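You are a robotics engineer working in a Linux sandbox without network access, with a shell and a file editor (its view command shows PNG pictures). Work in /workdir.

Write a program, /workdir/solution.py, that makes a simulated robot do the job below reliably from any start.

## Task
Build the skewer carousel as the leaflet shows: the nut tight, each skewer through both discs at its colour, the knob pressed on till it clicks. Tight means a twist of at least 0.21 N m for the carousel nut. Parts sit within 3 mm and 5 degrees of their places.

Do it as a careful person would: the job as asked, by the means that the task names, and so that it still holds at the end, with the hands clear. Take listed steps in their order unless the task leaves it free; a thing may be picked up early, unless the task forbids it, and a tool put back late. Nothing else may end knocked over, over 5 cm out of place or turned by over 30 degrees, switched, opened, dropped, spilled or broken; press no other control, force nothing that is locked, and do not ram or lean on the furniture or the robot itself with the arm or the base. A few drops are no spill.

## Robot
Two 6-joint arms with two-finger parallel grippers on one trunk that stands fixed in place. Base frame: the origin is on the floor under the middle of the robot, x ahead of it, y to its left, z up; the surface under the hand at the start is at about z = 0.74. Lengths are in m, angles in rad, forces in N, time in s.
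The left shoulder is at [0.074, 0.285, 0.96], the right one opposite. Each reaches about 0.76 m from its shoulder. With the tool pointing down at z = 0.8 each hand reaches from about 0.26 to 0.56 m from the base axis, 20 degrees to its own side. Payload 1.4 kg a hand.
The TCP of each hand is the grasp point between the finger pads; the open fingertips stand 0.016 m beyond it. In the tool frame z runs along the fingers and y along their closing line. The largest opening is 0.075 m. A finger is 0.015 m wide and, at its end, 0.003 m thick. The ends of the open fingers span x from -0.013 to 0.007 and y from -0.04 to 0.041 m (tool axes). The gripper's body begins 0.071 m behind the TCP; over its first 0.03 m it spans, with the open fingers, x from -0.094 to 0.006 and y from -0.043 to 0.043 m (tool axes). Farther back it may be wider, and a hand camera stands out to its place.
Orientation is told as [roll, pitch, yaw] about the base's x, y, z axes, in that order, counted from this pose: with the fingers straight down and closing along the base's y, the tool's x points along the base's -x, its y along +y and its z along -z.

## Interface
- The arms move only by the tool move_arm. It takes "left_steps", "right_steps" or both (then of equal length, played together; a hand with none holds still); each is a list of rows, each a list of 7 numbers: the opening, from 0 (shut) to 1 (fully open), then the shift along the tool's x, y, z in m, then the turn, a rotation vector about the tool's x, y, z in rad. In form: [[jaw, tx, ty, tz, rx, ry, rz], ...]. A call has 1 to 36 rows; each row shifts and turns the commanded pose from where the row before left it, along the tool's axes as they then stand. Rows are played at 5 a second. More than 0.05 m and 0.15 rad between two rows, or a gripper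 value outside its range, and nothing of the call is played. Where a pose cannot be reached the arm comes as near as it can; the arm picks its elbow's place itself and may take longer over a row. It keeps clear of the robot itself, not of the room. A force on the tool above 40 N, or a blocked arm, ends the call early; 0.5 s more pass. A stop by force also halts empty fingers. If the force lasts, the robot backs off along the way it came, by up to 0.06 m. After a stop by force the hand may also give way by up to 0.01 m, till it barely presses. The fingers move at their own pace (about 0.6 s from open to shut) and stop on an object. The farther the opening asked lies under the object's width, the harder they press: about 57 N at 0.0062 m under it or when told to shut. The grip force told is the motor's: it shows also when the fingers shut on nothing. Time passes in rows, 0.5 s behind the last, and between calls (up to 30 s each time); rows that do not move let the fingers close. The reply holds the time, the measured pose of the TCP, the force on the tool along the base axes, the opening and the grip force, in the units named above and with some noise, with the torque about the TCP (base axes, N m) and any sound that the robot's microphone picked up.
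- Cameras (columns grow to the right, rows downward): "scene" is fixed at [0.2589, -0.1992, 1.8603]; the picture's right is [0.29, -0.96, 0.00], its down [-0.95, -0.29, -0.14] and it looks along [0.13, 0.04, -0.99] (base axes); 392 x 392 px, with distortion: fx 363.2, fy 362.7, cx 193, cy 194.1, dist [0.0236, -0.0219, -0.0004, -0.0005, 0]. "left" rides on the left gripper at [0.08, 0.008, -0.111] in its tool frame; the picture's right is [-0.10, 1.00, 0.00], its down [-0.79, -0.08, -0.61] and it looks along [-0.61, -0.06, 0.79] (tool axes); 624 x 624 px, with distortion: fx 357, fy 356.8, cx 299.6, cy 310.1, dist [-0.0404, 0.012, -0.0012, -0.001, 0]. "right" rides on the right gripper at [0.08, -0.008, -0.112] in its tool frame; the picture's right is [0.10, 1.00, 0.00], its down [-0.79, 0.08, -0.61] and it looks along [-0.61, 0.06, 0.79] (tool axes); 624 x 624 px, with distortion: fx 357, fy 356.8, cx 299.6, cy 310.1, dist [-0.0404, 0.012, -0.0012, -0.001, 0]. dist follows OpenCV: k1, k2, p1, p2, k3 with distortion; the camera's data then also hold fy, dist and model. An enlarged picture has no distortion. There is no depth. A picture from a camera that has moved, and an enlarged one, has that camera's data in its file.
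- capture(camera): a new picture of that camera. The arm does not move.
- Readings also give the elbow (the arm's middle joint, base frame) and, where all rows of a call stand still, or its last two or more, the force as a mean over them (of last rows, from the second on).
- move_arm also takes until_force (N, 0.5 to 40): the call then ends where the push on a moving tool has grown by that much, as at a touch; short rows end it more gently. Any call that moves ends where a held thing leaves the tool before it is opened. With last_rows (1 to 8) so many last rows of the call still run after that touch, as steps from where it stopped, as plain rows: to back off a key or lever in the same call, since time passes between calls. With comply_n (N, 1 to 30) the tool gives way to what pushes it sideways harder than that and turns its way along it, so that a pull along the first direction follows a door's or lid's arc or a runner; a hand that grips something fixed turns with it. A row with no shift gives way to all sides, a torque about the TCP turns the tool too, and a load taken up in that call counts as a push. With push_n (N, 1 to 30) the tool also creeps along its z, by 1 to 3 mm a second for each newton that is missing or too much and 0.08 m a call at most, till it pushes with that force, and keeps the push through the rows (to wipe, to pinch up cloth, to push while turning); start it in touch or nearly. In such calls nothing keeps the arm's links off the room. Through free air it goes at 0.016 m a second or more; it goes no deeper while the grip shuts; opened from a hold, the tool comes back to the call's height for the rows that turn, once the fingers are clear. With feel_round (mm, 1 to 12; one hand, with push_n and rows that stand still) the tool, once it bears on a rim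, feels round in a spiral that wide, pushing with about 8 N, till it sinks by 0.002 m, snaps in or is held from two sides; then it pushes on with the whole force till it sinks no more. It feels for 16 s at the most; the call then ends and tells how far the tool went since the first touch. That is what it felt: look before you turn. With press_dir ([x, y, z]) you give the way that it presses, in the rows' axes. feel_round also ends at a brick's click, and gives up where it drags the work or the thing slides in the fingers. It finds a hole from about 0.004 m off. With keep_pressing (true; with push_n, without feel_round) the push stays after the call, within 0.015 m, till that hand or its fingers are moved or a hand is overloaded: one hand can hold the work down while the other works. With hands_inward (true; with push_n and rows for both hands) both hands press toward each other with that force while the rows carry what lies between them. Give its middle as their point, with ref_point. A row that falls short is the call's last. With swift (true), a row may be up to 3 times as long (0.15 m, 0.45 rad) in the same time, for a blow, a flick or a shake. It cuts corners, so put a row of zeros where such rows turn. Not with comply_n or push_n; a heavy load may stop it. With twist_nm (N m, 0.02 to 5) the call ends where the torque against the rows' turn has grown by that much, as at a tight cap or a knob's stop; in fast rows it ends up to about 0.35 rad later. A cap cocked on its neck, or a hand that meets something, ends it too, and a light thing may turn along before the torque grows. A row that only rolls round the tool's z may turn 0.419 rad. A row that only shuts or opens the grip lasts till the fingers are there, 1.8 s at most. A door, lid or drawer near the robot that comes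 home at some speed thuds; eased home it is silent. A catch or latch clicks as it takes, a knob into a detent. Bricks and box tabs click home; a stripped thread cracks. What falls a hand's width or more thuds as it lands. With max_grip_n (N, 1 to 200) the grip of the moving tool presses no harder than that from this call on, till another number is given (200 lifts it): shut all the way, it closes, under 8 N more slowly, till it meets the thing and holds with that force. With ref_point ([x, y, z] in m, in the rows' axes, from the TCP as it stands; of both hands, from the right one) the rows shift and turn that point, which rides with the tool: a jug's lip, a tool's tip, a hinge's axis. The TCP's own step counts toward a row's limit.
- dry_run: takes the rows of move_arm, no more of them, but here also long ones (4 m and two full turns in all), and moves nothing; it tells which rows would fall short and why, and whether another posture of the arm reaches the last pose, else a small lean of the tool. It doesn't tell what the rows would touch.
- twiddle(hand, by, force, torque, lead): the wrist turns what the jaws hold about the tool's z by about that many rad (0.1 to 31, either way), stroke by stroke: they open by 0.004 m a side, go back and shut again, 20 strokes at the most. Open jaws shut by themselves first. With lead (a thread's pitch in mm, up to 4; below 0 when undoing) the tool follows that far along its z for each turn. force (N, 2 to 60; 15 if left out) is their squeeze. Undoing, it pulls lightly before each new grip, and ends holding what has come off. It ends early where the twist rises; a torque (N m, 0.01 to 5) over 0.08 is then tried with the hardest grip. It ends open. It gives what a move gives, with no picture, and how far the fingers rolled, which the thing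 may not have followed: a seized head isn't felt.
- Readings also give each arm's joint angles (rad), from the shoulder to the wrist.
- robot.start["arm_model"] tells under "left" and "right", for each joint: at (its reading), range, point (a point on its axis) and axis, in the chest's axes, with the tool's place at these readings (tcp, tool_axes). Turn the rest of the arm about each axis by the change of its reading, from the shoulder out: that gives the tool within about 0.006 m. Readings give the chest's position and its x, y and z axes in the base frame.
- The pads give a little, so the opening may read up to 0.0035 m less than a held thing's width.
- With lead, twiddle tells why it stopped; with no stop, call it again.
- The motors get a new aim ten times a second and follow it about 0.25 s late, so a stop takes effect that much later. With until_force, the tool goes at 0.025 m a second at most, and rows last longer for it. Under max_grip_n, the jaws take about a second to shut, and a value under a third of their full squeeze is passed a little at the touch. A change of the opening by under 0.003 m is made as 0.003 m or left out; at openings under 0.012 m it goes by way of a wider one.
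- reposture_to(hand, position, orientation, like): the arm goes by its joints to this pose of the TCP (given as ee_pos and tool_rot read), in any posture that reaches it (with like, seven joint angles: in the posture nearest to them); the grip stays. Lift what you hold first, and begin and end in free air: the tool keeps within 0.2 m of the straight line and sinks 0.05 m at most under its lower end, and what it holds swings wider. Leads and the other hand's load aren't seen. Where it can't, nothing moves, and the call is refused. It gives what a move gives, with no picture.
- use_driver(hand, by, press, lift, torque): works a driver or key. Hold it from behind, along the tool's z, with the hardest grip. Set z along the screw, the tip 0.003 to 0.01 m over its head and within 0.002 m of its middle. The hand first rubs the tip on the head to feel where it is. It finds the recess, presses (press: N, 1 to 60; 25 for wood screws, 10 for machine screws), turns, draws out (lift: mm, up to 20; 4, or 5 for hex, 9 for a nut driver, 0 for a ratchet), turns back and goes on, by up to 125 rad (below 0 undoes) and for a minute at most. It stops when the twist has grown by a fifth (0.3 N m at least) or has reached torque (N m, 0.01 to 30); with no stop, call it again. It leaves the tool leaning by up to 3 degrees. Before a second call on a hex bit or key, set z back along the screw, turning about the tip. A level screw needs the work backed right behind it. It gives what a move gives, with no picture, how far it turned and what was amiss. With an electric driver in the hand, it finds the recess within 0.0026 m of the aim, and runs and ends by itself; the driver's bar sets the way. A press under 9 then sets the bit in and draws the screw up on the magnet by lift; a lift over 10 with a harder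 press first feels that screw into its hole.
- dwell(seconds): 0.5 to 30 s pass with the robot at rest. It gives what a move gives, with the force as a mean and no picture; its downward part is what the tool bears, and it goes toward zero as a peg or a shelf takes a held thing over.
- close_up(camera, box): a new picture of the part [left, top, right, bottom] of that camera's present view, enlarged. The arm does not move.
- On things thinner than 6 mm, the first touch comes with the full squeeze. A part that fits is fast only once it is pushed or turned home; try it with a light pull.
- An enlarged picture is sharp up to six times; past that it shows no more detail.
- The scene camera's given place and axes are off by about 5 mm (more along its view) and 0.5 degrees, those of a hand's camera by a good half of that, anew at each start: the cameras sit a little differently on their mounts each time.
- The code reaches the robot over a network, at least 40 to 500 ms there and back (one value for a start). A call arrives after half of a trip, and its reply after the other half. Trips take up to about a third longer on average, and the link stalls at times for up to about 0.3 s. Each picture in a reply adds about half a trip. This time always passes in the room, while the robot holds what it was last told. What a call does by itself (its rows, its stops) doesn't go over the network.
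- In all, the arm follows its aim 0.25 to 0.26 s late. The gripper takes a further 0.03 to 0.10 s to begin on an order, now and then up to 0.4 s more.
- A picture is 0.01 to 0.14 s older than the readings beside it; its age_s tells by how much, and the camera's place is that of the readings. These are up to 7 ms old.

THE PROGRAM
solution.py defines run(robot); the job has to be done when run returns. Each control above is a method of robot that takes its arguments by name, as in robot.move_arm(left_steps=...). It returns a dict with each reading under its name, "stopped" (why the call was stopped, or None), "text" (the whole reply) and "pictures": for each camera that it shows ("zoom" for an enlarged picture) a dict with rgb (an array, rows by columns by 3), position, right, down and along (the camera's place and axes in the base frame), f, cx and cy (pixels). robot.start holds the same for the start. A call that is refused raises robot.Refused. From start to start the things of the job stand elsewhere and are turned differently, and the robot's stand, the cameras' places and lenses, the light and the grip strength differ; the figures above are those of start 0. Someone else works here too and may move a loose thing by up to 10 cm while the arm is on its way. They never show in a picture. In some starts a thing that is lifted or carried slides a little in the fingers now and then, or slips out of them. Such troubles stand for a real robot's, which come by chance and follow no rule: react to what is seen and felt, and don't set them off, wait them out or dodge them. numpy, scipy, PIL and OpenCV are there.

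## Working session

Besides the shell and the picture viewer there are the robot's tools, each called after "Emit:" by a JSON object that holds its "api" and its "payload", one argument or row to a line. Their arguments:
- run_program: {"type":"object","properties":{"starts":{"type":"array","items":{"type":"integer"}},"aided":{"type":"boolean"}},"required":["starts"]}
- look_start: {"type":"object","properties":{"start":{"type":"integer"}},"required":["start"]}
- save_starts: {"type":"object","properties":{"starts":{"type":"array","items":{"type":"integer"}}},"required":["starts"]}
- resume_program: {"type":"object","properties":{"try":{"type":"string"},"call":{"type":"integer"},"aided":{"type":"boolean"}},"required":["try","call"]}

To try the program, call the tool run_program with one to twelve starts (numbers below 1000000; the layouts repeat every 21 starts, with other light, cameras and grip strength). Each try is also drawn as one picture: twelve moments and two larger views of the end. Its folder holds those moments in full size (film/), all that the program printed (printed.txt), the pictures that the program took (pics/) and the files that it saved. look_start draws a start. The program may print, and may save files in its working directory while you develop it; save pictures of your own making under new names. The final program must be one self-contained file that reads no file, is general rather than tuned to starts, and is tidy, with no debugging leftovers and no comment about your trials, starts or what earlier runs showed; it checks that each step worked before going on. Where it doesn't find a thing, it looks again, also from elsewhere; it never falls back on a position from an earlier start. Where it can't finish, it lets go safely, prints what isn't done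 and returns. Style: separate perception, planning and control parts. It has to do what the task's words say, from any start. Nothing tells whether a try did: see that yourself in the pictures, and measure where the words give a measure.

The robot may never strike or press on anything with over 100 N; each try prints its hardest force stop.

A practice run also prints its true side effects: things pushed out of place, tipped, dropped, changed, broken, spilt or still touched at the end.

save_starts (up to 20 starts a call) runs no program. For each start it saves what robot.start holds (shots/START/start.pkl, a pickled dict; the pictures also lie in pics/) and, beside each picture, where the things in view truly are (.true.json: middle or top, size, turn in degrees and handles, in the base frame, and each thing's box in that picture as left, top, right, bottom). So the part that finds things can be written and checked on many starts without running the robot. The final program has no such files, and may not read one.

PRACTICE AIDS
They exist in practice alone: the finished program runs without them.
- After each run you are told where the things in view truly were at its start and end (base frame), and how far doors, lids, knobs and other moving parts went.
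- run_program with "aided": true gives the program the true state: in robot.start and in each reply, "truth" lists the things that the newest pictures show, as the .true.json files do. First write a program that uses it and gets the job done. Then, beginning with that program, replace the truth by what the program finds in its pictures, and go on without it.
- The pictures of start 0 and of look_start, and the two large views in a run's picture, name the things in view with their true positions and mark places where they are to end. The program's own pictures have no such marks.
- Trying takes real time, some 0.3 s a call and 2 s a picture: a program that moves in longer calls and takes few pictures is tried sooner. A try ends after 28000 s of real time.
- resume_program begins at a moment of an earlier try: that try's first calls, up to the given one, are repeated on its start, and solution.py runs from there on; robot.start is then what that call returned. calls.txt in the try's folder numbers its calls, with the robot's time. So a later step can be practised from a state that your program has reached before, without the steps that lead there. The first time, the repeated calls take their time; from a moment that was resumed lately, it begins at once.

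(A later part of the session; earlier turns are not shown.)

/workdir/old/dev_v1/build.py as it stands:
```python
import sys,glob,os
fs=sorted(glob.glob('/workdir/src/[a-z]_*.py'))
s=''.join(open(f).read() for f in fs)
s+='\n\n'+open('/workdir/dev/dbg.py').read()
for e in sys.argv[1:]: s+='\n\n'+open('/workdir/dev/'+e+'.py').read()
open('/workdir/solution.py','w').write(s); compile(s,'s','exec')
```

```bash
        if not hand.grips(NUT):
            raise Trouble('the fingers missed the nut')

    def swing_back(self):
        hand = self.hand
        hand.let_go(jaw_room(NUT))
        angles = np.linspace(self.angle(), 0, 2 + int(abs(self.angle()) / 0.13))[1:]
        stopped = hand.follow(hand.linkage.joints(np.array([self.tool(a) for a in angles])))
        if stopped:
            raise Trouble(stopped)

    def run(self):
        """Returns the twist that the nut got; the hand still holds it then."""
        seated = False
        for _ in range(int(self.MOST_TURNS * math.tau / self.span)):
            self.take_hold()
            if not seated:
                pace = 0.13 if self.height > NUT.seat + 1.5 * MM else 0.07
                seated = self.turn(self.span, pace, twist_nm=self.SEATED)
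                if not seated:
                    self.idle.append(self.twist() + (np.median(self.idle) if self.idle else 0.0))
            elif self.turn(min(self.span, 45 * DEG), 0.02, twist_nm=self.TIGHT):
                for _ in range(4):
                    if self.twist() < self.TIGHT:
                        self.turn(3 * DEG, 0.03)
                if self.twist() > self.TIGHT - 0.04:
                    return self.twist()
            else:
                seated = self.twist() > self.SEATED
            self.swing_back()
        raise Trouble('the nut does not get tight')
E
cat > src/l_job.py <<'E'


# ======================================================================================
# The job
# ======================================================================================

class Job:
    """The leaflet's steps; each is checked, and tried again where it went wrong."""

    ATTEMPTS = 7

    def __init__(self, robot):
        self.robot, self.world = robot, Map(robot.start)
        self.hands = left, right = [Hand(robot, side, self.world) for side in ('left', 'right')]
        left.partner, right.partner = right, left
        self.foot = Thing(FOOT, level=TABLE)
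        self.eyes = Eyes(robot, self.world)
        self.scout = Scout(self.world, self.eyes, self.hands, self.foot)
        self.handling = Handling(self.world, self.eyes, self.hands)
        self.destination, self.lower_yaw, self.done = None, 0.0, 0

    def steps(self):
        return ([('find the parts', self.survey)]
                + [(f'put the {part.name} on', self.install, part) for part in STACK + [NUT]]
                + [('tighten the nut', self.tighten), ('find the holes', self.find_holes)]
                + [(f'put {part.name} {k + 1} in', self.install, part) for part in SKEWERS for k in range(4)]
                + [('press the knob on', self.install, KNOB)])

    def survey(self):
        self.world.floor = BOARD + STUD_TOP
        for hand in self.hands:
            hand.rest()
            self.eyes.check_fingers(hand)
        self.scout.find([FOOT] + KIT)
        self.scout.need(FOOT)

    def fetch_foot(self):
        """Makes sure that the foot is in the map, and within easy reach of both arms."""
        self.scout.need(FOOT)
        if self.handling.holder is None:
            goal = handy_spot(self.world, self.foot, np.array([hand.linkage.base for hand in self.hands]))
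            if goal is not None:
                self.handling.haul(self.foot, goal)

    def place_for(self, part):
        """The shaft; or, for a skewer, the farthest free hole of its colour."""
        if part not in SKEWERS:
            return np.eye(4)
        places = [skewer_place(hole, self.lower_yaw) for hole in range(SKEWERS.index(part), 8, 2)]
        free = [P for P in places if all(norm((P - T)[:2, 3]) > 0.02 for _, T in self.foot.riders)]
        return max(free, key=lambda P: (self.foot.T @ P)[0, 3])

    def inspect(self, part, place, rise, hand=None):
        """Where a part sits on the foot, as seen by this hand or else from two other sides; None if not there."""
        for bearing in ([None] if hand else []) + [-30 * DEG, 30 * DEG]:
            if bearing is not None:
                middle = apply(self.foot.T @ place, UP * (rise + part.shape.height) / 2)
                hand = self.scout.face(middle, bearing, distance=0.24)
            self.handling.sight(hand, self.foot, 8 * MM)
            T = self.eyes.look_at_rider(hand, self.foot, part, place, min(rise, 8 * MM) if bearing is None else rise)
            if T is not None:
                return T
        return None

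    def confirm(self, destination, hand=None):
        """Looks whether the part has gone to its place, and enters in the map where it is."""
        part, riders = destination.part, self.foot.riders
        home = THREAD_TOP if part is NUT else part.seat
        self.foot.set_riders(riders + [(part, destination.place @ shift(z=home))])
        try:
            T = self.inspect(part, destination.place @ shift(z=home), destination.entry - home, hand)
        finally:
            self.foot.set_riders(riders)
        destination.approached = False
        if T is None:
            raise Trouble(f'the {part.name} is not at its place')
        height = difference(destination.place, T)[2]
        if height > home + (8 if part is NUT else 2.5) * MM:
            self.world.things.append(Thing(part, self.foot.T @ T))
            raise Trouble(f'the {part.name} sits too high')
        self.foot.set_riders(riders + [(part, destination.place @ shift(z=height if part is NUT else home))])

    def install(self, part):
        handling, hand = self.handling, None
        self.fetch_foot()
        destination = self.destination = self.destination or Destination(part, self.foot, self.place_for(part))
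        if handling.holder is not None or not destination.approached:
            hand = handling.holder or handling.pick_up(self.scout.need(part), destination)
            if not handling.aim(hand, destination):
                hand = handling.hand_over(hand, destination)
                if not handling.aim(hand, destination):
                    raise Trouble(f'the {part.name} sits badly in the fingers')
            handling.put_in(hand, destination)
            if part is KNOB:
                handling.press(hand)
            handling.leave(hand, jaw_room(part))
        self.confirm(destination, hand)
        self.destination = None

    def measure_nut(self, hand=None):
        """Finds how high the nut sits."""
        T = self.inspect(NUT, shift(z=NUT.seat), THREAD_TOP + 8 * MM - NUT.seat, hand)
        if T is None:
            raise Trouble('the nut is not seen on the shaft')
        self.foot.set_riders(self.foot.riders[:-1] + [(NUT, shift(z=T[2, 3]))])
        return T[2, 3]

    def tighten(self):
        self.fetch_foot()
        seat = self.foot.T @ shift(z=NUT.seat)
        grasp, span, cost, hand = min(((*hand.planner.sweep(seat), hand) for hand in self.hands), key=lambda o: o[2])
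        if np.isinf(cost):
            raise Trouble('no hand can turn the nut')
        print('sweep', hand.side, 'span %.0f lean %.0f cost %.1f' % (span / DEG, math.atan2(-grasp[2, 0], -grasp[2, 2]) / DEG, cost))  # DEBUG
        hand.opening = jaw_room(NUT)
        hand.travel(seat @ pose(rot_z(-span / 2)) @ grasp @ RETREAT)
        seen = self.handling.sight(hand, self.foot, 8 * MM, FOOT.detail)
        T = self.eyes.look_at_rider(hand, self.foot, NUT, shift(z=NUT.seat), THREAD_TOP + 8 * MM - NUT.seat)
        screwing = Screwing(hand, seen, grasp, span, (self.foot.riders[-1][1] if T is None else T)[2, 3])
        hand.settle(screwing.tool(span / 2) @ shift(z=-0.025), within=1.5 * MM)
        hand.glide(screwing.tool(span / 2))
        try:
            screwing.swing_back()
            twist = screwing.run()
        finally:
            self.foot.set_riders(self.foot.riders[:-1] + [(NUT, shift(z=screwing.height))])
            self.world.loosen(self.foot, None, 2 * MM, 3 * DEG)
        self.handling.leave(hand, jaw_room(NUT))
        if self.measure_nut(hand) > NUT.seat + 2.5 * MM:
            raise Trouble('the nut binds above its seat')
        print(f'The nut is tight: {twist:.2f} N m.')

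    def find_holes(self):
        """Measures how the lower disc is turned against the upper one."""
        self.scout.need(FOOT)
        T = self.inspect(SILVER_DISC, shift(z=SILVER_DISC.seat), 0.0)
        self.lower_yaw = 0.0 if T is None else yaw_of(T)

    def attempt(self, name, step, *arguments):
        """Tells whether the step could be done."""
        for k in range(self.ATTEMPTS):
            try:
                if k:
                    self.handling.come_free()
                if k in (3, 5) and self.handling.holder is not None:
                    self.destination.approached = False
                    self.handling.put_down(self.handling.holder)
                step(*arguments)
                return True
            except (Trouble, self.robot.Refused) as trouble:
                print(f'Trouble at "{name}": {trouble}')
                failed(self)  # DEBUG
        return False

    def withdraw(self):
        """Sets down what is still held and takes both hands away."""
        if self.handling.holder is not None:
            self.handling.put_down(self.handling.holder)
        for hand in sorted(self.hands, key=lambda hand: -gap(hand.pose, hand.planner.rest())):
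            hand.rest()

    def run(self):
        steps = self.steps()
        while self.done < len(steps) and self.attempt(*steps[self.done]):
            self.done += 1
            progress(self, steps[self.done - 1][0])  # DEBUG
        if self.done < len(steps):
            self.attempt('come free', self.handling.come_free)
        self.attempt('withdraw', self.withdraw)
        left = [step[0] for step in steps[self.done:]]
        print('Not done: ' + '; '.join(left) if left else 'The carousel is built.')


def run(robot):
    Job(robot).run()
E
cat > dev/dbg.py <<'E'
import sys,pickle,os,time,traceback,builtins; sys.path.insert(0,'/workdir/dev')
from viz import *
np.set_printoptions(precision=1,suppress=True,linewidth=200)
_n=[0]; _seen={}; _t0=time.time(); _log=[None]; STOP_AT=None; MAX_FAILS=12; _fails=[0]
def print(*a):
    if __name__=='__main__' and not os.path.exists('solution.py') or os.getcwd()=='/workdir': return builtins.print(*a)
    if _log[0] is None: _log[0]=open('log.txt','w')
    builtins.print(*a,file=_log[0],flush=True)
def truths(L,name): return [t for t in L if name.split()[-1] in t['name'] and name.split()[0] in t['name']]
def debug(eyes,pictures,shape,fit,label,change=None):
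    picture=pictures[0]; _n[0]+=1; W=eyes.camera(picture)@fit.T; mid=apply(W,[0,0,shape.height/2]); s=''
    T=truths(picture.truth,label.split(' ',1)[1])
    if T:
        t=min(T,key=lambda t:norm(mid-t['centre'])); s='err %s yaw %.1f true tilt %d'%((mid-t['centre'])*1000,wrap(yaw_of(W)/DEG-t['yaw'],90),t['tilt'])
    else: s='at %s'%(mid*1000)
    if change is not None: s+=' change %s %s'%(change[:3]*1000,change[3:]/DEG)
    print('  [%d c%d %s] %s %.2f tilt %.1f %s'%(_n[0],getattr(eyes.robot,'n',0),picture.side[0],label,fit.score,tilt_of(W)/DEG,s))
    ims=[]
    for picture in pictures:
        im=bright(picture.rgb); scr=[(b,inverse(eyes.world.calibrations[picture.side].lens)) for b in hand_blocks(picture.opening)]
        draw(im,Outline(picture,shape,fit.T,scr,pitch=11).pixels); ims.append(im)
    im=ims[0]
    if len(ims)>1: im[:260,-260:]=cv2.resize(ims[1],(260,260),interpolation=cv2.INTER_AREA)
    cv2.putText(im,'%d %s %.2f'%(_n[0],label,fit.score),(5,615),0,.9,(0,255,255),2)
    os.makedirs('dbg',exist_ok=True); cv2.imwrite('dbg/%03d.jpg'%_n[0],im)
    if not label.startswith(('first','found')): pickle.dump((label,shape.__dict__,fit.T,[{k:v for k,v in slim(p,eyes).items() if k not in('clear',)}|{'rgb':cv2.imencode('.jpg',p.rgb,[1,96])[1]} for p in pictures]),open('dbg/%03d.pkl'%_n[0],'wb'))
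def trace(hand,label,goal):
    p=apply(hand.pose,PAD)-apply(goal,PAD); r=hand.reply
    print('    c%d %s %s off %s rot %.1f F %s Mz %.2f gap %.1f%s'%(hand.robot.n,hand.side[0],label,p*1000,norm(difference(goal,hand.pose)[3:])/DEG,np.array(hand.reading('ft_force')),hand.reading('ft_torque')[2],hand.reading('finger_gap')*1000,' STOP' if r['stopped'] else ''))
def progress(job,name):
    print('DONE',job.done,name,'call',job.robot.n,'t=%.0f real %.0f'%(job.hands[0].reply['clock'],time.time()-_t0))
    if job.done==1: pickle.dump(([slim(p,job.eyes) for p in job.scout.glances],list(_seen.values())),open('glances.pkl','wb'))
    job.scout.glances=[]; job.scout.views=None
    checkpoint(job.robot,job.done,job)
    if job.done==STOP_AT: raise Stop
class Stop(Exception): pass
def failed(job):
    print('   at call',job.robot.n,' < '.join(f.name for f in traceback.extract_tb(sys.exc_info()[2])[::-1])); _fails[0]+=1
    if _fails[0]>=MAX_FAILS: raise Stop
def slim(p,eyes):
    d={k:v for k,v in p.__dict__.items() if k not in('_tones','partner','load')}; d['guess']=eyes.camera(p); d['lens']=eyes.world.calibrations[p.side].lens; return d
def keep(kind,name,hint,pictures,eyes):
    if name in('knob','nut'): os.makedirs('keep',exist_ok=True); pickle.dump((name,hint,[slim(p,eyes) for p in pictures]),open('keep/%s_%03d.pkl'%(kind,_n[0]),'wb'))
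class Counted:
    def __init__(s,robot,n=0): s._r=robot; s.n=n; s.start=robot.start; s.Refused=robot.Refused
    def __getattr__(s,name):
        f=getattr(s._r,name)
        def call(**kw):
            s.n+=1; r=f(**kw)
            for t in r.get('truth',[]): _seen[t['name'] if 'skewer' not in t['name'] or 'disc' in t['name'] else (t['name'],round(t['centre'][0],2))]=t
            if r.get('heard'): print('   HEARD',r['heard'],'at call',s.n,'t=%.0f'%r['clock'])
            L=[l for l in r.get('text','').split('\n') if l and not l.startswith(('left_','right_','left joints','right joints','chest','clock','truth','heard')) and 'as was asked' not in l and 'torque grew' not in l]
            if L and name not in('close_up','capture'): print('   TEXT call',s.n,' | '.join(L)[:300])
            return r
        return call
def _named(): return {v.name:v for v in globals().values() if isinstance(v,Part)}
def checkpoint(robot,name,state):
    class P(pickle.Pickler):
        def persistent_id(s,o):
            if isinstance(o,Counted): return ('robot',)
            if isinstance(o,Part): return ('part',o.name)
            if isinstance(o,Overview): return ('none',)
            if isinstance(o,Shape):
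                for p in _named().values():
                    if p.shape is o: return ('shape',p.name)
                    if p.shown is o: return ('shown',p.name)
            if isinstance(o,type) and globals().get(o.__name__) is o: return ('class',o.__name__)
        def reducer_override(s,o):
            if isinstance(o,Picture): o._tones={}
            return NotImplemented
    for h in state.hands: h.reply={k:v for k,v in h.reply.items() if k!='pictures'}
    P(open('cp_%s.pkl'%name,'wb')).dump((robot.n,state))
def restore(robot,run,name):
    robot=Counted(robot) if robot else None
    class U(pickle.Unpickler):
        def persistent_load(s,p): return robot if p[0]=='robot' else None if p[0]=='none' else _named()[p[1]] if p[0]=='part' else getattr(_named()[p[1]],p[0]) if p[0] in('shape','shown') else globals()[p[1]]
    n,state=U(open(rundir(run)+'/cp_%s.pkl'%name,'rb')).load()
    if robot: robot.n=n
    state.foot.set_riders(state.foot.riders)
    return state
RESUME=None
def run(robot):
    job=restore(robot,*RESUME) if RESUME else Job(Counted(robot))
    try: job.run()
    except Stop: print('STOPPED')
    except Exception: print(traceback.format_exc())
    builtins.print('steps done',job.done,'fails',_fails[0],'calls',job.robot.n,'real %.0f'%(time.time()-_t0))
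E
cat > dev/build.py <<'E'
import sys,glob,os,re
s=''.join(open(f).read() for f in sorted(glob.glob('/workdir/src/[a-z]_*.py')))
if sys.argv[1:]==['final']: s=''.join(l for l in s.splitlines(True) if '# DEBUG' not in l)
else: s+='\n\n'+open('/workdir/dev/dbg.py').read()+'\n'+'\n'.join(sys.argv[1:])+'\n'
compile(s,'s','exec'); open('/workdir/solution.py','w').write(s)
E
python3 dev/build.py STOP_AT=1; python3 -c "import solution"; python3 -m pyflakes solution.py 2>/dev/null | grep -v "may be undefined" | head
```

```text
(no output)
```

```bash
cd /workdir; python3 dev/build.py MAX_FAILS=3
```

```text
(no output)
```

Emit:
{"api": "run_program", "payload": {
  "starts": [0,3],
  "aided": true
}}

```text
start 0: the program ran to its end; ended at 1477 s after 913 calls; force stops 2, the hardest at 44 N; side effects: carousel knob is still touched; picture: runs/031_start0/film.png
truly, at the start (base frame, m): carousel foot middle [0.462, -0.052, 0.835], turned -88.0 degrees; drip pan middle [0.411, -0.295, 0.758], turned 16.0 degrees; short spacer middle [0.496, 0.338, 0.756], turned -105.0 degrees; silver skewer disc middle [0.564, 0.169, 0.758], turned -86.0 degrees; long spacer middle [0.619, 0.296, 0.778], turned -16.0 degrees; black skewer disc middle [0.393, 0.171, 0.758], turned 16.0 degrees; brass collar middle [0.315, 0.294, 0.755], turned 178.0 degrees; red skewer middle [0.338, -0.435, 0.809], turned -87.0 degrees; green skewer middle [0.41, -0.432, 0.809], turned -87.0 degrees; red skewer middle [0.374, -0.434, 0.809], turned -87.0 degrees; green skewer middle [0.517, -0.427, 0.809], turned -87.0 degrees; red skewer middle [0.446, -0.43, 0.809], turned -87.0 degrees; green skewer middle [0.553, -0.425, 0.809], turned -87.0 degrees; red skewer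 middle [0.481, -0.429, 0.809], turned -87.0 degrees; green skewer middle [0.589, -0.424, 0.809], turned -87.0 degrees; carousel nut middle [0.55, -0.273, 0.755], turned 122.0 degrees
truly, at the end (base frame, m): carousel foot middle [0.364, -0.04, 0.835], turned -87.0 degrees; drip pan middle [0.364, -0.04, 0.762], turned 93.0 degrees; short spacer middle [0.364, -0.04, 0.78], turned -177.0 degrees; silver skewer disc middle [0.364, -0.04, 0.798], turned -87.0 degrees; black skewer disc middle [0.364, -0.04, 0.878], turned 3.0 degrees; brass collar middle [0.364, -0.04, 0.895], turned -178.0 degrees; red skewer middle [0.309, -0.043, 0.833], turned -9.0 degrees; green skewer middle [0.402, 0.001, 0.833], turned -24.0 degrees; red skewer middle [0.368, -0.096, 0.833], turned -24.0 degrees; green skewer middle [0.407, -0.077, 0.833], turned -40.0 degrees; red skewer middle [0.36, 0.016, 0.833], turned -9.0 degrees; green skewer middle [0.328, -0.082, 0.833], turned -39.0 degrees; red skewer middle [0.421, -0.036, 0.833], turned -24.0 degrees; green skewer middle [0.322, -0.004, 0.833], turned -24.0 degrees; carousel nut middle [0.364, -0.04, 0.909], turned 128.0 degrees; lifting knob middle [0.364, -0.04, 0.933], turned 172.0 degrees
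steps done 18 fails 3 calls 913 real 1138

start 3: the program ran to its end; ended at 1611 s after 894 calls; force stops 2, the hardest at 42 N; side effects: carousel knob is still touched; picture: runs/031_start3/film.png
truly, at the start (base frame, m): carousel foot middle [0.435, 0.004, 0.835], turned -85.0 degrees; drip pan middle [0.436, -0.227, 0.758], turned 117.0 degrees; short spacer middle [0.473, 0.334, 0.756], turned 177.0 degrees; silver skewer disc middle [0.543, 0.226, 0.758], turned -87.0 degrees; long spacer middle [0.597, 0.381, 0.778], turned 112.0 degrees; black skewer disc middle [0.352, 0.225, 0.758], turned -177.0 degrees; brass collar middle [0.372, 0.398, 0.755], turned -39.0 degrees; red skewer middle [0.344, -0.364, 0.809], turned -93.0 degrees; green skewer middle [0.416, -0.367, 0.809], turned -93.0 degrees; red skewer middle [0.38, -0.365, 0.809], turned -93.0 degrees; green skewer middle [0.524, -0.373, 0.809], turned -93.0 degrees; red skewer middle [0.452, -0.369, 0.809], turned -93.0 degrees; green skewer middle [0.56, -0.375, 0.809], turned -93.0 degrees; red skewer middle [0.488, -0.371, 0.809], turned -93.0 degrees; green skewer middle [0.596, -0.377, 0.809], turned -93.0 degrees; carousel nut middle [0.622, -0.215, 0.755], turned -1.0 degrees
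truly, at the end (base frame, m): carousel foot middle [0.39, -0.002, 0.835], turned -84.0 degrees; drip pan middle [0.39, -0.002, 0.762], turned 95.0 degrees; short spacer middle [0.39, -0.002, 0.78], turned 95.0 degrees; silver skewer disc middle [0.39, -0.002, 0.798], turned -85.0 degrees; long spacer middle [0.39, -0.002, 0.838], turned 95.0 degrees; black skewer disc middle [0.39, -0.002, 0.878], turned -176.0 degrees; red skewer middle [0.394, -0.059, 0.833], turned -45.0 degrees; green skewer middle [0.432, -0.04, 0.833], turned -45.0 degrees; red skewer middle [0.445, 0.001, 0.833], turned -45.0 degrees; green skewer middle [0.428, 0.04, 0.833], turned -45.0 degrees; red skewer middle [0.387, 0.053, 0.833], turned -15.0 degrees; green skewer middle [0.347, 0.034, 0.833], turned -30.0 degrees; red skewer middle [0.335, -0.007, 0.833], turned -30.0 degrees; green skewer middle [0.354, -0.045, 0.833], turned -44.0 degrees; carousel nut middle [0.39, -0.002, 0.909], turned 40.0 degrees; lifting knob middle [0.39, -0.002, 0.933], turned -125.0 degrees
steps done 18 fails 3 calls 894 real 1182
```

```bash
cd /workdir; for r in 031_start0 031_start3; do grep -n "DONE\|Trouble\|at call\|HEARD\|BLOCKED\|^pick\|^haul\|sweep\|tight\|release\|TEXT" runs/$r/log.txt | cut -c1-150 | grep -v "pick .* skewer\|DONE.*skewer" ; done
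```

```text
156:DONE 1 find the parts call 119 t=319 real 195
157:haul right [455.5 -61.9] [355.5 -41.9]
163:   TEXT call 131 right hand out of reach, approached as far as the arm can: row 4 (row 4: the arm would meet the robot's body; short by 0.011 m an
164:Trouble at "put the drip pan on": out of reach
165:   at call 131 glide < leave < haul < fetch_foot < install < attempt
166:pick drip pan right direct cost 0.5 lean 50 at [ 396.  -304.2  747.3] tilt 1
188:release at 62.9 planned 61.0 seat 12.0
191:DONE 2 put the drip pan on call 167 t=351 real 238
192:pick short spacer left direct cost 1.3 lean 50 at [494.3 327.9 745.6] tilt 1
215:release at 65.9 planned 65.0 seat 32.0
218:DONE 3 put the short spacer on call 200 t=453 real 273
219:pick silver disc left direct cost 0.4 lean 50 at [557.7 159.1 746.2] tilt 1
241:release at 69.1 planned 63.0 seat 48.0
244:DONE 4 put the silver disc on call 241 t=508 real 314
245:pick long spacer left direct cost 0.2 lean 40 at [616.4 284.2 745.3] tilt 1
265:release at 69.7 planned 68.0 seat 68.0
268:DONE 5 put the long spacer on call 275 t=553 real 352
269:pick black disc left direct cost 0.5 lean 40 at [387.  163.7 744.9] tilt 1
290:release at 129.7 planned 128.0 seat 128.0
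293:DONE 6 put the black disc on call 309 t=594 real 384
294:pick brass collar right direct cost 1.5 lean 40 at [310.9 288.8 745.3] tilt 1
316:release at 148.0 planned 148.0 seat 148.0
319:DONE 7 put the brass collar on call 345 t=605 real 418
320:pick nut right direct cost 0.9 lean 30 at [ 534.2 -284.8  744.5] tilt 2
335:release at 169.6 planned 162.0 seat 162.0
338:DONE 8 put the nut on call 371 t=605 real 441
339:sweep right span 160 lean 20 cost 6.5
363:The nut is tight: 0.33 N m.
364:DONE 9 tighten the nut call 479 t=605 real 653
368:DONE 10 find the holes call 482 t=605 real 656
387:release at 33.3 planned 32.4 seat 32.4
408:release at 32.4 planned 32.4 seat 32.4
430:release at 31.1 planned 32.4 seat 32.4
452:release at 32.1 planned 32.4 seat 32.4
475:release at 33.6 planned 32.4 seat 32.4
494:BLOCKED at 131.5
505:release at 31.9 planned 32.4 seat 32.4
532:release at 31.5 planned 32.4 seat 32.4
551:BLOCKED at 131.1
557:BLOCKED at 131.1
563:BLOCKED at 131.1
569:BLOCKED at 131.2
578:release at 33.6 planned 32.4 seat 32.4
582:pick knob right direct cost 1.0 lean 35 at [ 658.6 -367.   733. ] tilt 2
598:BLOCKED at 188.5
604:BLOCKED at 188.9
610:BLOCKED at 189.0
616:BLOCKED at 189.1
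622:BLOCKED at 188.8
628:BLOCKED at 189.1
634:BLOCKED at 189.0
640:release at 180.9 planned 177.0 seat 177.0
644:   HEARD snap at call 867 t=1429
651:   TEXT call 873 stops so far: 1, the hardest at 42 N | stopped in row 3 (right hand): the force on the tool passed its limit at 42 N (the reading
653:Trouble at "press the knob on": the knob does not click
654:   at call 873 press < install < attempt
655:   TEXT call 874 stops so far: 1, the hardest at 42 N
656:   TEXT call 875 stops so far: 1, the hardest at 42 N
657:   HEARD pop at call 876 t=1439
658:   TEXT call 876 stops so far: 1, the hardest at 42 N
659:   TEXT call 877 stops so far: 1, the hardest at 42 N
663:   TEXT call 881 stops so far: 1, the hardest at 42 N
665:   TEXT call 882 stops so far: 1, the hardest at 42 N
667:   TEXT call 883 stops so far: 1, the hardest at 42 N
669:   TEXT call 884 stops so far: 1, the hardest at 42 N
671:BLOCKED at 189.6
672:   TEXT call 885 stops so far: 1, the hardest at 42 N
674:   TEXT call 887 stops so far: 1, the hardest at 42 N
676:   TEXT call 888 stops so far: 1, the hardest at 42 N
678:   TEXT call 889 stops so far: 1, the hardest at 42 N
680:   TEXT call 890 stops so far: 1, the hardest at 42 N
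682:BLOCKED at 189.4
683:   TEXT call 891 stops so far: 1, the hardest at 42 N
685:   TEXT call 893 stops so far: 1, the hardest at 42 N
687:   TEXT call 894 stops so far: 1, the hardest at 42 N
690:   TEXT call 895 stops so far: 1, the hardest at 42 N
692:   TEXT call 896 stops so far: 1, the hardest at 42 N
694:BLOCKED at 189.2
695:   TEXT call 897 stops so far: 1, the hardest at 42 N
697:   TEXT call 899 stops so far: 1, the hardest at 42 N
699:   TEXT call 900 stops so far: 1, the hardest at 42 N
701:   TEXT call 901 stops so far: 1, the hardest at 42 N
703:   TEXT call 902 stops so far: 1, the hardest at 42 N
705:   TEXT call 903 stops so far: 1, the hardest at 42 N
707:release at 181.3 planned 177.0 seat 177.0
708:   TEXT call 904 stops so far: 1, the hardest at 42 N
710:   TEXT call 905 stops so far: 1, the hardest at 42 N
712:   TEXT call 906 stops so far: 1, the hardest at 42 N
714:   HEARD snap at call 907 t=1470
715:   TEXT call 907 stops so far: 1, the hardest at 42 N
717:   TEXT call 908 stops so far: 1, the hardest at 42 N
719:   TEXT call 909 stops so far: 1, the hardest at 42 N
721:   TEXT call 910 stops so far: 1, the hardest at 42 N
723:   TEXT call 911 stops so far: 1, the hardest at 42 N
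725:   TEXT call 912 stops so far: 1, the hardest at 42 N
727:   TEXT call 913 stops so far: 2, the hardest at 44 N | stopped in row 3 (right hand): the force on the tool passed its limit at 44 N (the reading
729:Trouble at "press the knob on": the knob does not click
730:   at call 913 press < install < attempt
168:DONE 1 find the parts call 130 t=363 real 212
169:haul right [438.   -4.1] [388.   -4.1]
176:pick drip pan left direct cost 0.4 lean 50 at [ 433.6 -237.4  746.8] tilt 1
202:release at 65.3 planned 63.0 seat 12.0
205:DONE 2 put the drip pan on call 186 t=473 real 271
206:pick short spacer left direct cost 1.3 lean 50 at [479.9 326.7 746.1] tilt 0
223:release at 65.1 planned 65.0 seat 32.0
226:DONE 3 put the short spacer on call 212 t=514 real 301
227:pick silver disc left direct cost 0.4 lean 50 at [545.9 216.4 746. ] tilt 0
245:release at 56.5 planned 57.0 seat 48.0
248:DONE 4 put the silver disc on call 244 t=561 real 337
249:pick long spacer left direct cost 0.2 lean 40 at [603.5 371.6 744.9] tilt 0
269:release at 67.2 planned 68.0 seat 68.0
272:DONE 5 put the long spacer on call 279 t=613 real 380
273:pick black disc left direct cost 0.6 lean 40 at [355.5 219.4 746.7] tilt 0
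291:release at 127.9 planned 128.0 seat 128.0
294:DONE 6 put the black disc on call 312 t=661 real 413
295:pick brass collar left direct cost 1.3 lean 40 at [379.4 393.3 746.2] tilt 1
313:release at 148.4 planned 148.0 seat 148.0
316:DONE 7 put the brass collar on call 337 t=700 real 440
317:pick nut right direct cost 0.1 lean 25 at [ 618.3 -227.4  748.4] tilt 2
333:BLOCKED at 189.4
339:BLOCKED at 189.7
348:release at 169.6 planned 162.0 seat 162.0
351:DONE 8 put the nut on call 387 t=711 real 494
352:sweep right span 150 lean 20 cost 7.0
378:The nut is tight: 0.34 N m.
379:DONE 9 tighten the nut call 515 t=711 real 737
383:DONE 10 find the holes call 518 t=711 real 741
402:release at 33.0 planned 32.4 seat 32.4
423:release at 33.2 planned 32.4 seat 32.4
447:release at 31.7 planned 32.4 seat 32.4
469:release at 32.7 planned 32.4 seat 32.4
491:release at 32.1 planned 32.4 seat 32.4
515:release at 32.7 planned 32.4 seat 32.4
534:BLOCKED at 131.8
544:release at 32.1 planned 32.4 seat 32.4
567:release at 33.8 planned 32.4 seat 32.4
571:pick knob right HANDOVER cost 0.2 lean -135 at [ 679.4 -309.9  761.3] tilt 180
595:release at 182.0 planned 177.0 seat 177.0
601:   HEARD snap at call 831 t=1537
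610:   TEXT call 839 stops so far: 1, the hardest at 42 N | stopped in row 3 (left hand): the force on the tool passed its limit at 42 N (the readings
612:Trouble at "press the knob on": the knob does not click
613:   at call 839 press < install < attempt
614:   TEXT call 840 stops so far: 1, the hardest at 42 N
615:   TEXT call 841 stops so far: 1, the hardest at 42 N
616:   HEARD pop at call 842 t=1551
617:   TEXT call 842 stops so far: 1, the hardest at 42 N
618:   TEXT call 843 stops so far: 1, the hardest at 42 N
622:   TEXT call 847 stops so far: 1, the hardest at 42 N
624:   TEXT call 848 stops so far: 1, the hardest at 42 N
625:   TEXT call 849 stops so far: 1, the hardest at 42 N
626:   TEXT call 850 stops so far: 1, the hardest at 42 N
628:   TEXT call 851 stops so far: 1, the hardest at 42 N
630:   TEXT call 852 stops so far: 1, the hardest at 42 N
632:   TEXT call 853 stops so far: 1, the hardest at 42 N
634:release at 181.9 planned 177.0 seat 177.0
635:   TEXT call 854 stops so far: 1, the hardest at 42 N
637:   TEXT call 855 stops so far: 1, the hardest at 42 N
639:   TEXT call 856 stops so far: 1, the hardest at 42 N
641:   TEXT call 857 stops so far: 1, the hardest at 42 N
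643:   HEARD snap at call 858 t=1569
644:   TEXT call 858 stops so far: 1, the hardest at 42 N
646:   TEXT call 859 stops so far: 1, the hardest at 42 N
648:   TEXT call 860 stops so far: 1, the hardest at 42 N
650:   TEXT call 861 stops so far: 1, the hardest at 42 N
652:   TEXT call 862 stops so far: 1, the hardest at 42 N
654:   TEXT call 863 stops so far: 1, the hardest at 42 N
656:   TEXT call 864 stops so far: 1, the hardest at 42 N
658:   TEXT call 865 stops so far: 1, the hardest at 42 N
660:   TEXT call 866 stops so far: 1, the hardest at 42 N
662:   TEXT call 867 stops so far: 2, the hardest at 42 N | stopped in row 3 (left hand): the force on the tool passed its limit at 40 N (the readings
664:Trouble at "press the knob on": the knob does not click
665:   at call 867 press < install < attempt
666:   TEXT call 868 stops so far: 2, the hardest at 42 N
667:   TEXT call 869 stops so far: 2, the hardest at 42 N
668:   HEARD pop at call 870 t=1583
669:   TEXT call 870 stops so far: 2, the hardest at 42 N
670:   TEXT call 871 stops so far: 2, the hardest at 42 N
674:   TEXT call 875 stops so far: 2, the hardest at 42 N
676:   TEXT call 876 stops so far: 2, the hardest at 42 N
677:   TEXT call 877 stops so far: 2, the hardest at 42 N
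678:   TEXT call 878 stops so far: 2, the hardest at 42 N
680:   TEXT call 879 stops so far: 2, the hardest at 42 N
682:   TEXT call 880 stops so far: 2, the hardest at 42 N
684:   TEXT call 881 stops so far: 2, the hardest at 42 N
686:release at 181.8 planned 177.0 seat 177.0
687:   TEXT call 882 stops so far: 2, the hardest at 42 N
689:   TEXT call 883 stops so far: 2, the hardest at 42 N
691:   TEXT call 884 stops so far: 2, the hardest at 42 N
693:   TEXT call 885 stops so far: 2, the hardest at 42 N
695:   HEARD snap at call 886 t=1601
696:   TEXT call 886 stops so far: 2, the hardest at 42 N
698:   TEXT call 887 stops so far: 2, the hardest at 42 N
700:   TEXT call 888 stops so far: 2, the hardest at 42 N
702:   TEXT call 889 stops so far: 2, the hardest at 42 N
704:   TEXT call 890 stops so far: 2, the hardest at 42 N
706:   TEXT call 891 stops so far: 2, the hardest at 42 N
708:   TEXT call 892 stops so far: 2, the hardest at 42 N
710:   TEXT call 893 stops so far: 2, the hardest at 42 N
712:   TEXT call 894 stops so far: 2, the hardest at 42 N
714:Trouble at "press the knob on": the knob does not click
715:   at call 894 press < install < attempt
```

```bash
cd /workdir; sed -n '/^DONE 18/,$p' runs/031_start0/log.txt | cut -c1-170 | head -64
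```

```text
DONE 18 put green skewer 4 in call 800 t=605 real 1011
pick knob right direct cost 1.0 lean 35 at [ 658.6 -367.   733. ] tilt 2
    c801 r travel off [7.6 3.5 2.1] rot 0.8 F [-10.4   0.6  -0.2] Mz -0.05 gap 45.5
  [179 c802 r] look knob 0.81 tilt 1.6 at [ 659.1 -366.2  744.7]
  [180 c804 r] look knob 0.78 tilt 1.0 at [ 658.4 -366.5  745.7]
    c807 r sink off [ 1.7  0.1 17.1] rot 0.3 F [-3.2 -0.1  0.2] Mz 0.03 gap 45.5 STOP
    c808 r sink off [-0.6 -0.4  3.5] rot 0.1 F [-1.5  0.8  2. ] Mz -0.02 gap 45.5
    c809 r sink off [-0.9 -0.3 -0.4] rot 0.1 F [ 0.6 -0.5  1.7] Mz -0.02 gap 45.5
    c812 r shut off [-0.3 -0.1 -2.1] rot 0.1 F [-0.2  0.6  0. ] Mz -0.02 gap 30.2
  [181 c814 r] load knob 0.84 tilt 0.4 at [ 657.4 -366.1  770.8] change [ 0.3  0.3 -0.3] [ 0.2 -1.7  0. ]
    c815 r travel off [ 2.2 -0.  -0.7] rot 0.7 F [3.7 3.  1.3] Mz 0.03 gap 30.2
  [182 c817 r] look foot 0.49 tilt 0.1 err [-7.6 -5.6 -0.3] yaw -0.8 true tilt 0
  [183 c818 r] load knob 0.83 tilt 0.4 at [359.6 -46.7 964. ] change [-0.3 -0.4  0.2] [-0.5  0.3 -0. ]
    c819 r sink off [-1.5 -1.  -0.2] rot 0.8 F [1.6 0.9 0.9] Mz 0.04 gap 30.2
    c820 r gate off [ 0.1  0.1 -0.4] rot 0.2 F [-0.1  0.2 -0.9] Mz 0.08 gap 30.2
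    c821 r sink off [0.3 0.5 9. ] rot 0.5 F [ 0.5 -0.3  2.5] Mz 0.04 gap 30.2 STOP
    c822 r sink off [1.  0.6 8.7] rot 0.6 F [-0.8 -2.  -0.5] Mz 0.03 gap 30.2 STOP
BLOCKED at 188.5
  [184 c824 r] load knob 0.83 tilt 0.2 at [356.4 -44.7 947. ] change [-0. -0.  0.] [ 0.  0. -0.]
    c825 r sink off [0.3 0.4 0. ] rot 0.2 F [-0.6 -0.4 -0.6] Mz 0.03 gap 30.2
    c825 r gate off [0.3 0.4 0. ] rot 0.2 F [-0.6 -0.4 -0.6] Mz 0.03 gap 30.2
    c826 r sink off [-1.2 -0.6  9.2] rot 0.3 F [-1.4 -0.7  0.1] Mz 0.01 gap 30.2 STOP
    c827 r sink off [-1.2 -0.5  9.1] rot 0.2 F [-1.1 -1.2  0.9] Mz 0.00 gap 30.2 STOP
BLOCKED at 188.9
  [185 c829 r] load knob 0.83 tilt 0.2 at [356.9 -45.2 946.5] change [-0. -0.  0.] [-0.  0.  0.]
    c830 r sink off [ 1.2  1.1 -0.3] rot 0.1 F [-0.6  0.  -0.7] Mz -0.02 gap 30.2
    c834 r gate off [ 0.  -0.   0.7] rot 0.1 F [-2.  -2.6 -0.4] Mz 0.02 gap 30.2
    c835 r sink off [-0.4 -0.2  9.2] rot 0.1 F [-3.3 -2.3 -1.7] Mz -0.03 gap 30.2 STOP
    c836 r sink off [-0.3 -0.2  9.2] rot 0.0 F [-0.7 -1.5  1.5] Mz 0.01 gap 30.2 STOP
BLOCKED at 189.0
  [186 c838 r] load knob 0.82 tilt 0.0 at [356.  -45.9 946.2] change [-0. -0. -0.] [-0. -0.  0.]
    c839 r sink off [0.3 0.  1. ] rot 0.2 F [-1.4 -2.5 -2. ] Mz 0.01 gap 30.2
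    c840 r gate off [0.4 0.3 0. ] rot 0.1 F [-0.1  0.   0.9] Mz 0.03 gap 30.2
    c841 r sink off [-0.5 -0.4  9.3] rot 0.1 F [ 0.4 -0.1  1.1] Mz -0.02 gap 30.2 STOP
    c842 r sink off [-0.1 -0.3  9.3] rot 0.1 F [-1.4 -1.6  1.3] Mz 0.00 gap 30.2 STOP
BLOCKED at 189.1
  [187 c844 r] load knob 0.83 tilt 0.0 at [357.4 -43.5 946.3] change [ 0.  0. -0.] [-0. -0. -0.]
    c845 r sink off [-0.2  0.3  0.1] rot 0.5 F [1.2 2.2 0.7] Mz -0.01 gap 30.2
    c845 r gate off [-0.2  0.3  0.1] rot 0.5 F [1.2 2.2 0.7] Mz -0.01 gap 30.2
    c846 r sink off [-0.8 -2.   9.1] rot 0.7 F [-2.4  0.4  1.1] Mz -0.06 gap 30.2 STOP
    c847 r sink off [-1.  -1.9  9. ] rot 0.6 F [-2.2 -1.2 -0.5] Mz 0.00 gap 30.2 STOP
BLOCKED at 188.8
  [188 c849 r] load knob 0.83 tilt 0.2 at [357.4 -45.3 945.2] change [ 0.  0. -0.] [ 0. -0. -0.]
    c850 r sink off [ 1.  -0.6 -0.1] rot 0.3 F [ 1.8 -0.2 -2.1] Mz 0.00 gap 30.2
    c851 r gate off [-0.2  0.3 -0.4] rot 0.5 F [ 3.3  1.5 -1.3] Mz 0.02 gap 30.2
    c852 r sink off [-1.  -0.2  9.2] rot 0.3 F [-1.9 -1.2 -0.8] Mz -0.02 gap 30.2 STOP
    c853 r sink off [-0.5  0.3  9.3] rot 0.1 F [-1.5 -0.1  0.9] Mz 0.00 gap 30.2 STOP
BLOCKED at 189.1
  [189 c855 r] load knob 0.83 tilt 0.2 at [355.  -44.  945.9] change [-0. -0.  0.] [-0.  0.  0.]
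    c856 r sink off [ 0.1  0.  -0.2] rot 0.4 F [-0.4  0.6 -1.6] Mz -0.03 gap 30.2
    c856 r gate off [ 0.1  0.  -0.2] rot 0.4 F [-0.4  0.6 -1.6] Mz -0.03 gap 30.2
    c857 r sink off [-1.2 -1.   9.4] rot 0.3 F [-0.9 -2.3 -1.2] Mz 0.04 gap 30.2 STOP
    c858 r sink off [-1.  -1.1  9.2] rot 0.1 F [-1.3  0.1  1.4] Mz -0.03 gap 30.2 STOP
BLOCKED at 189.0
  [190 c860 r] load knob 0.83 tilt 0.1 at [357.2 -46.5 947.3] change [ 0.  0. -0.] [ 0. -0. -0.]
    c861 r sink off [ 0.  -0.5  0.4] rot 0.1 F [-2.7 -2.4 -2.7] Mz -0.02 gap 30.2
    c861 r gate off [ 0.  -0.5  0.4] rot 0.1 F [-2.7 -2.4 -2.7] Mz -0.02 gap 30.2
    c862 r sink off [ 0.  -0.5  1.1] rot 0.3 F [-1.1  0.   4. ] Mz -0.02 gap 30.2
    c863 r sink off [ 0.1 -0.3  3.9] rot 0.0 F [-1.2 -1.5  1.6] Mz -0.02 gap 30.2 STOP
release at 180.9 planned 177.0 seat 177.0
    c864 r press off [ 0.   0.  -0.4] rot 0.1 F [-1.3 -1.5  7.5] Mz 0.04 gap 30.2
    c865 r press off [ 0.2 -0.  -1.1] rot 0.2 F [-2.  -1.7 11.2] Mz -0.02 gap 30.2
    c866 r press off [ 0.2 -0.1 -2. ] rot 0.3 F [-4.1 -4.  14.5] Mz 0.03 gap 30.2
   HEARD snap at call 867 t=1429
```

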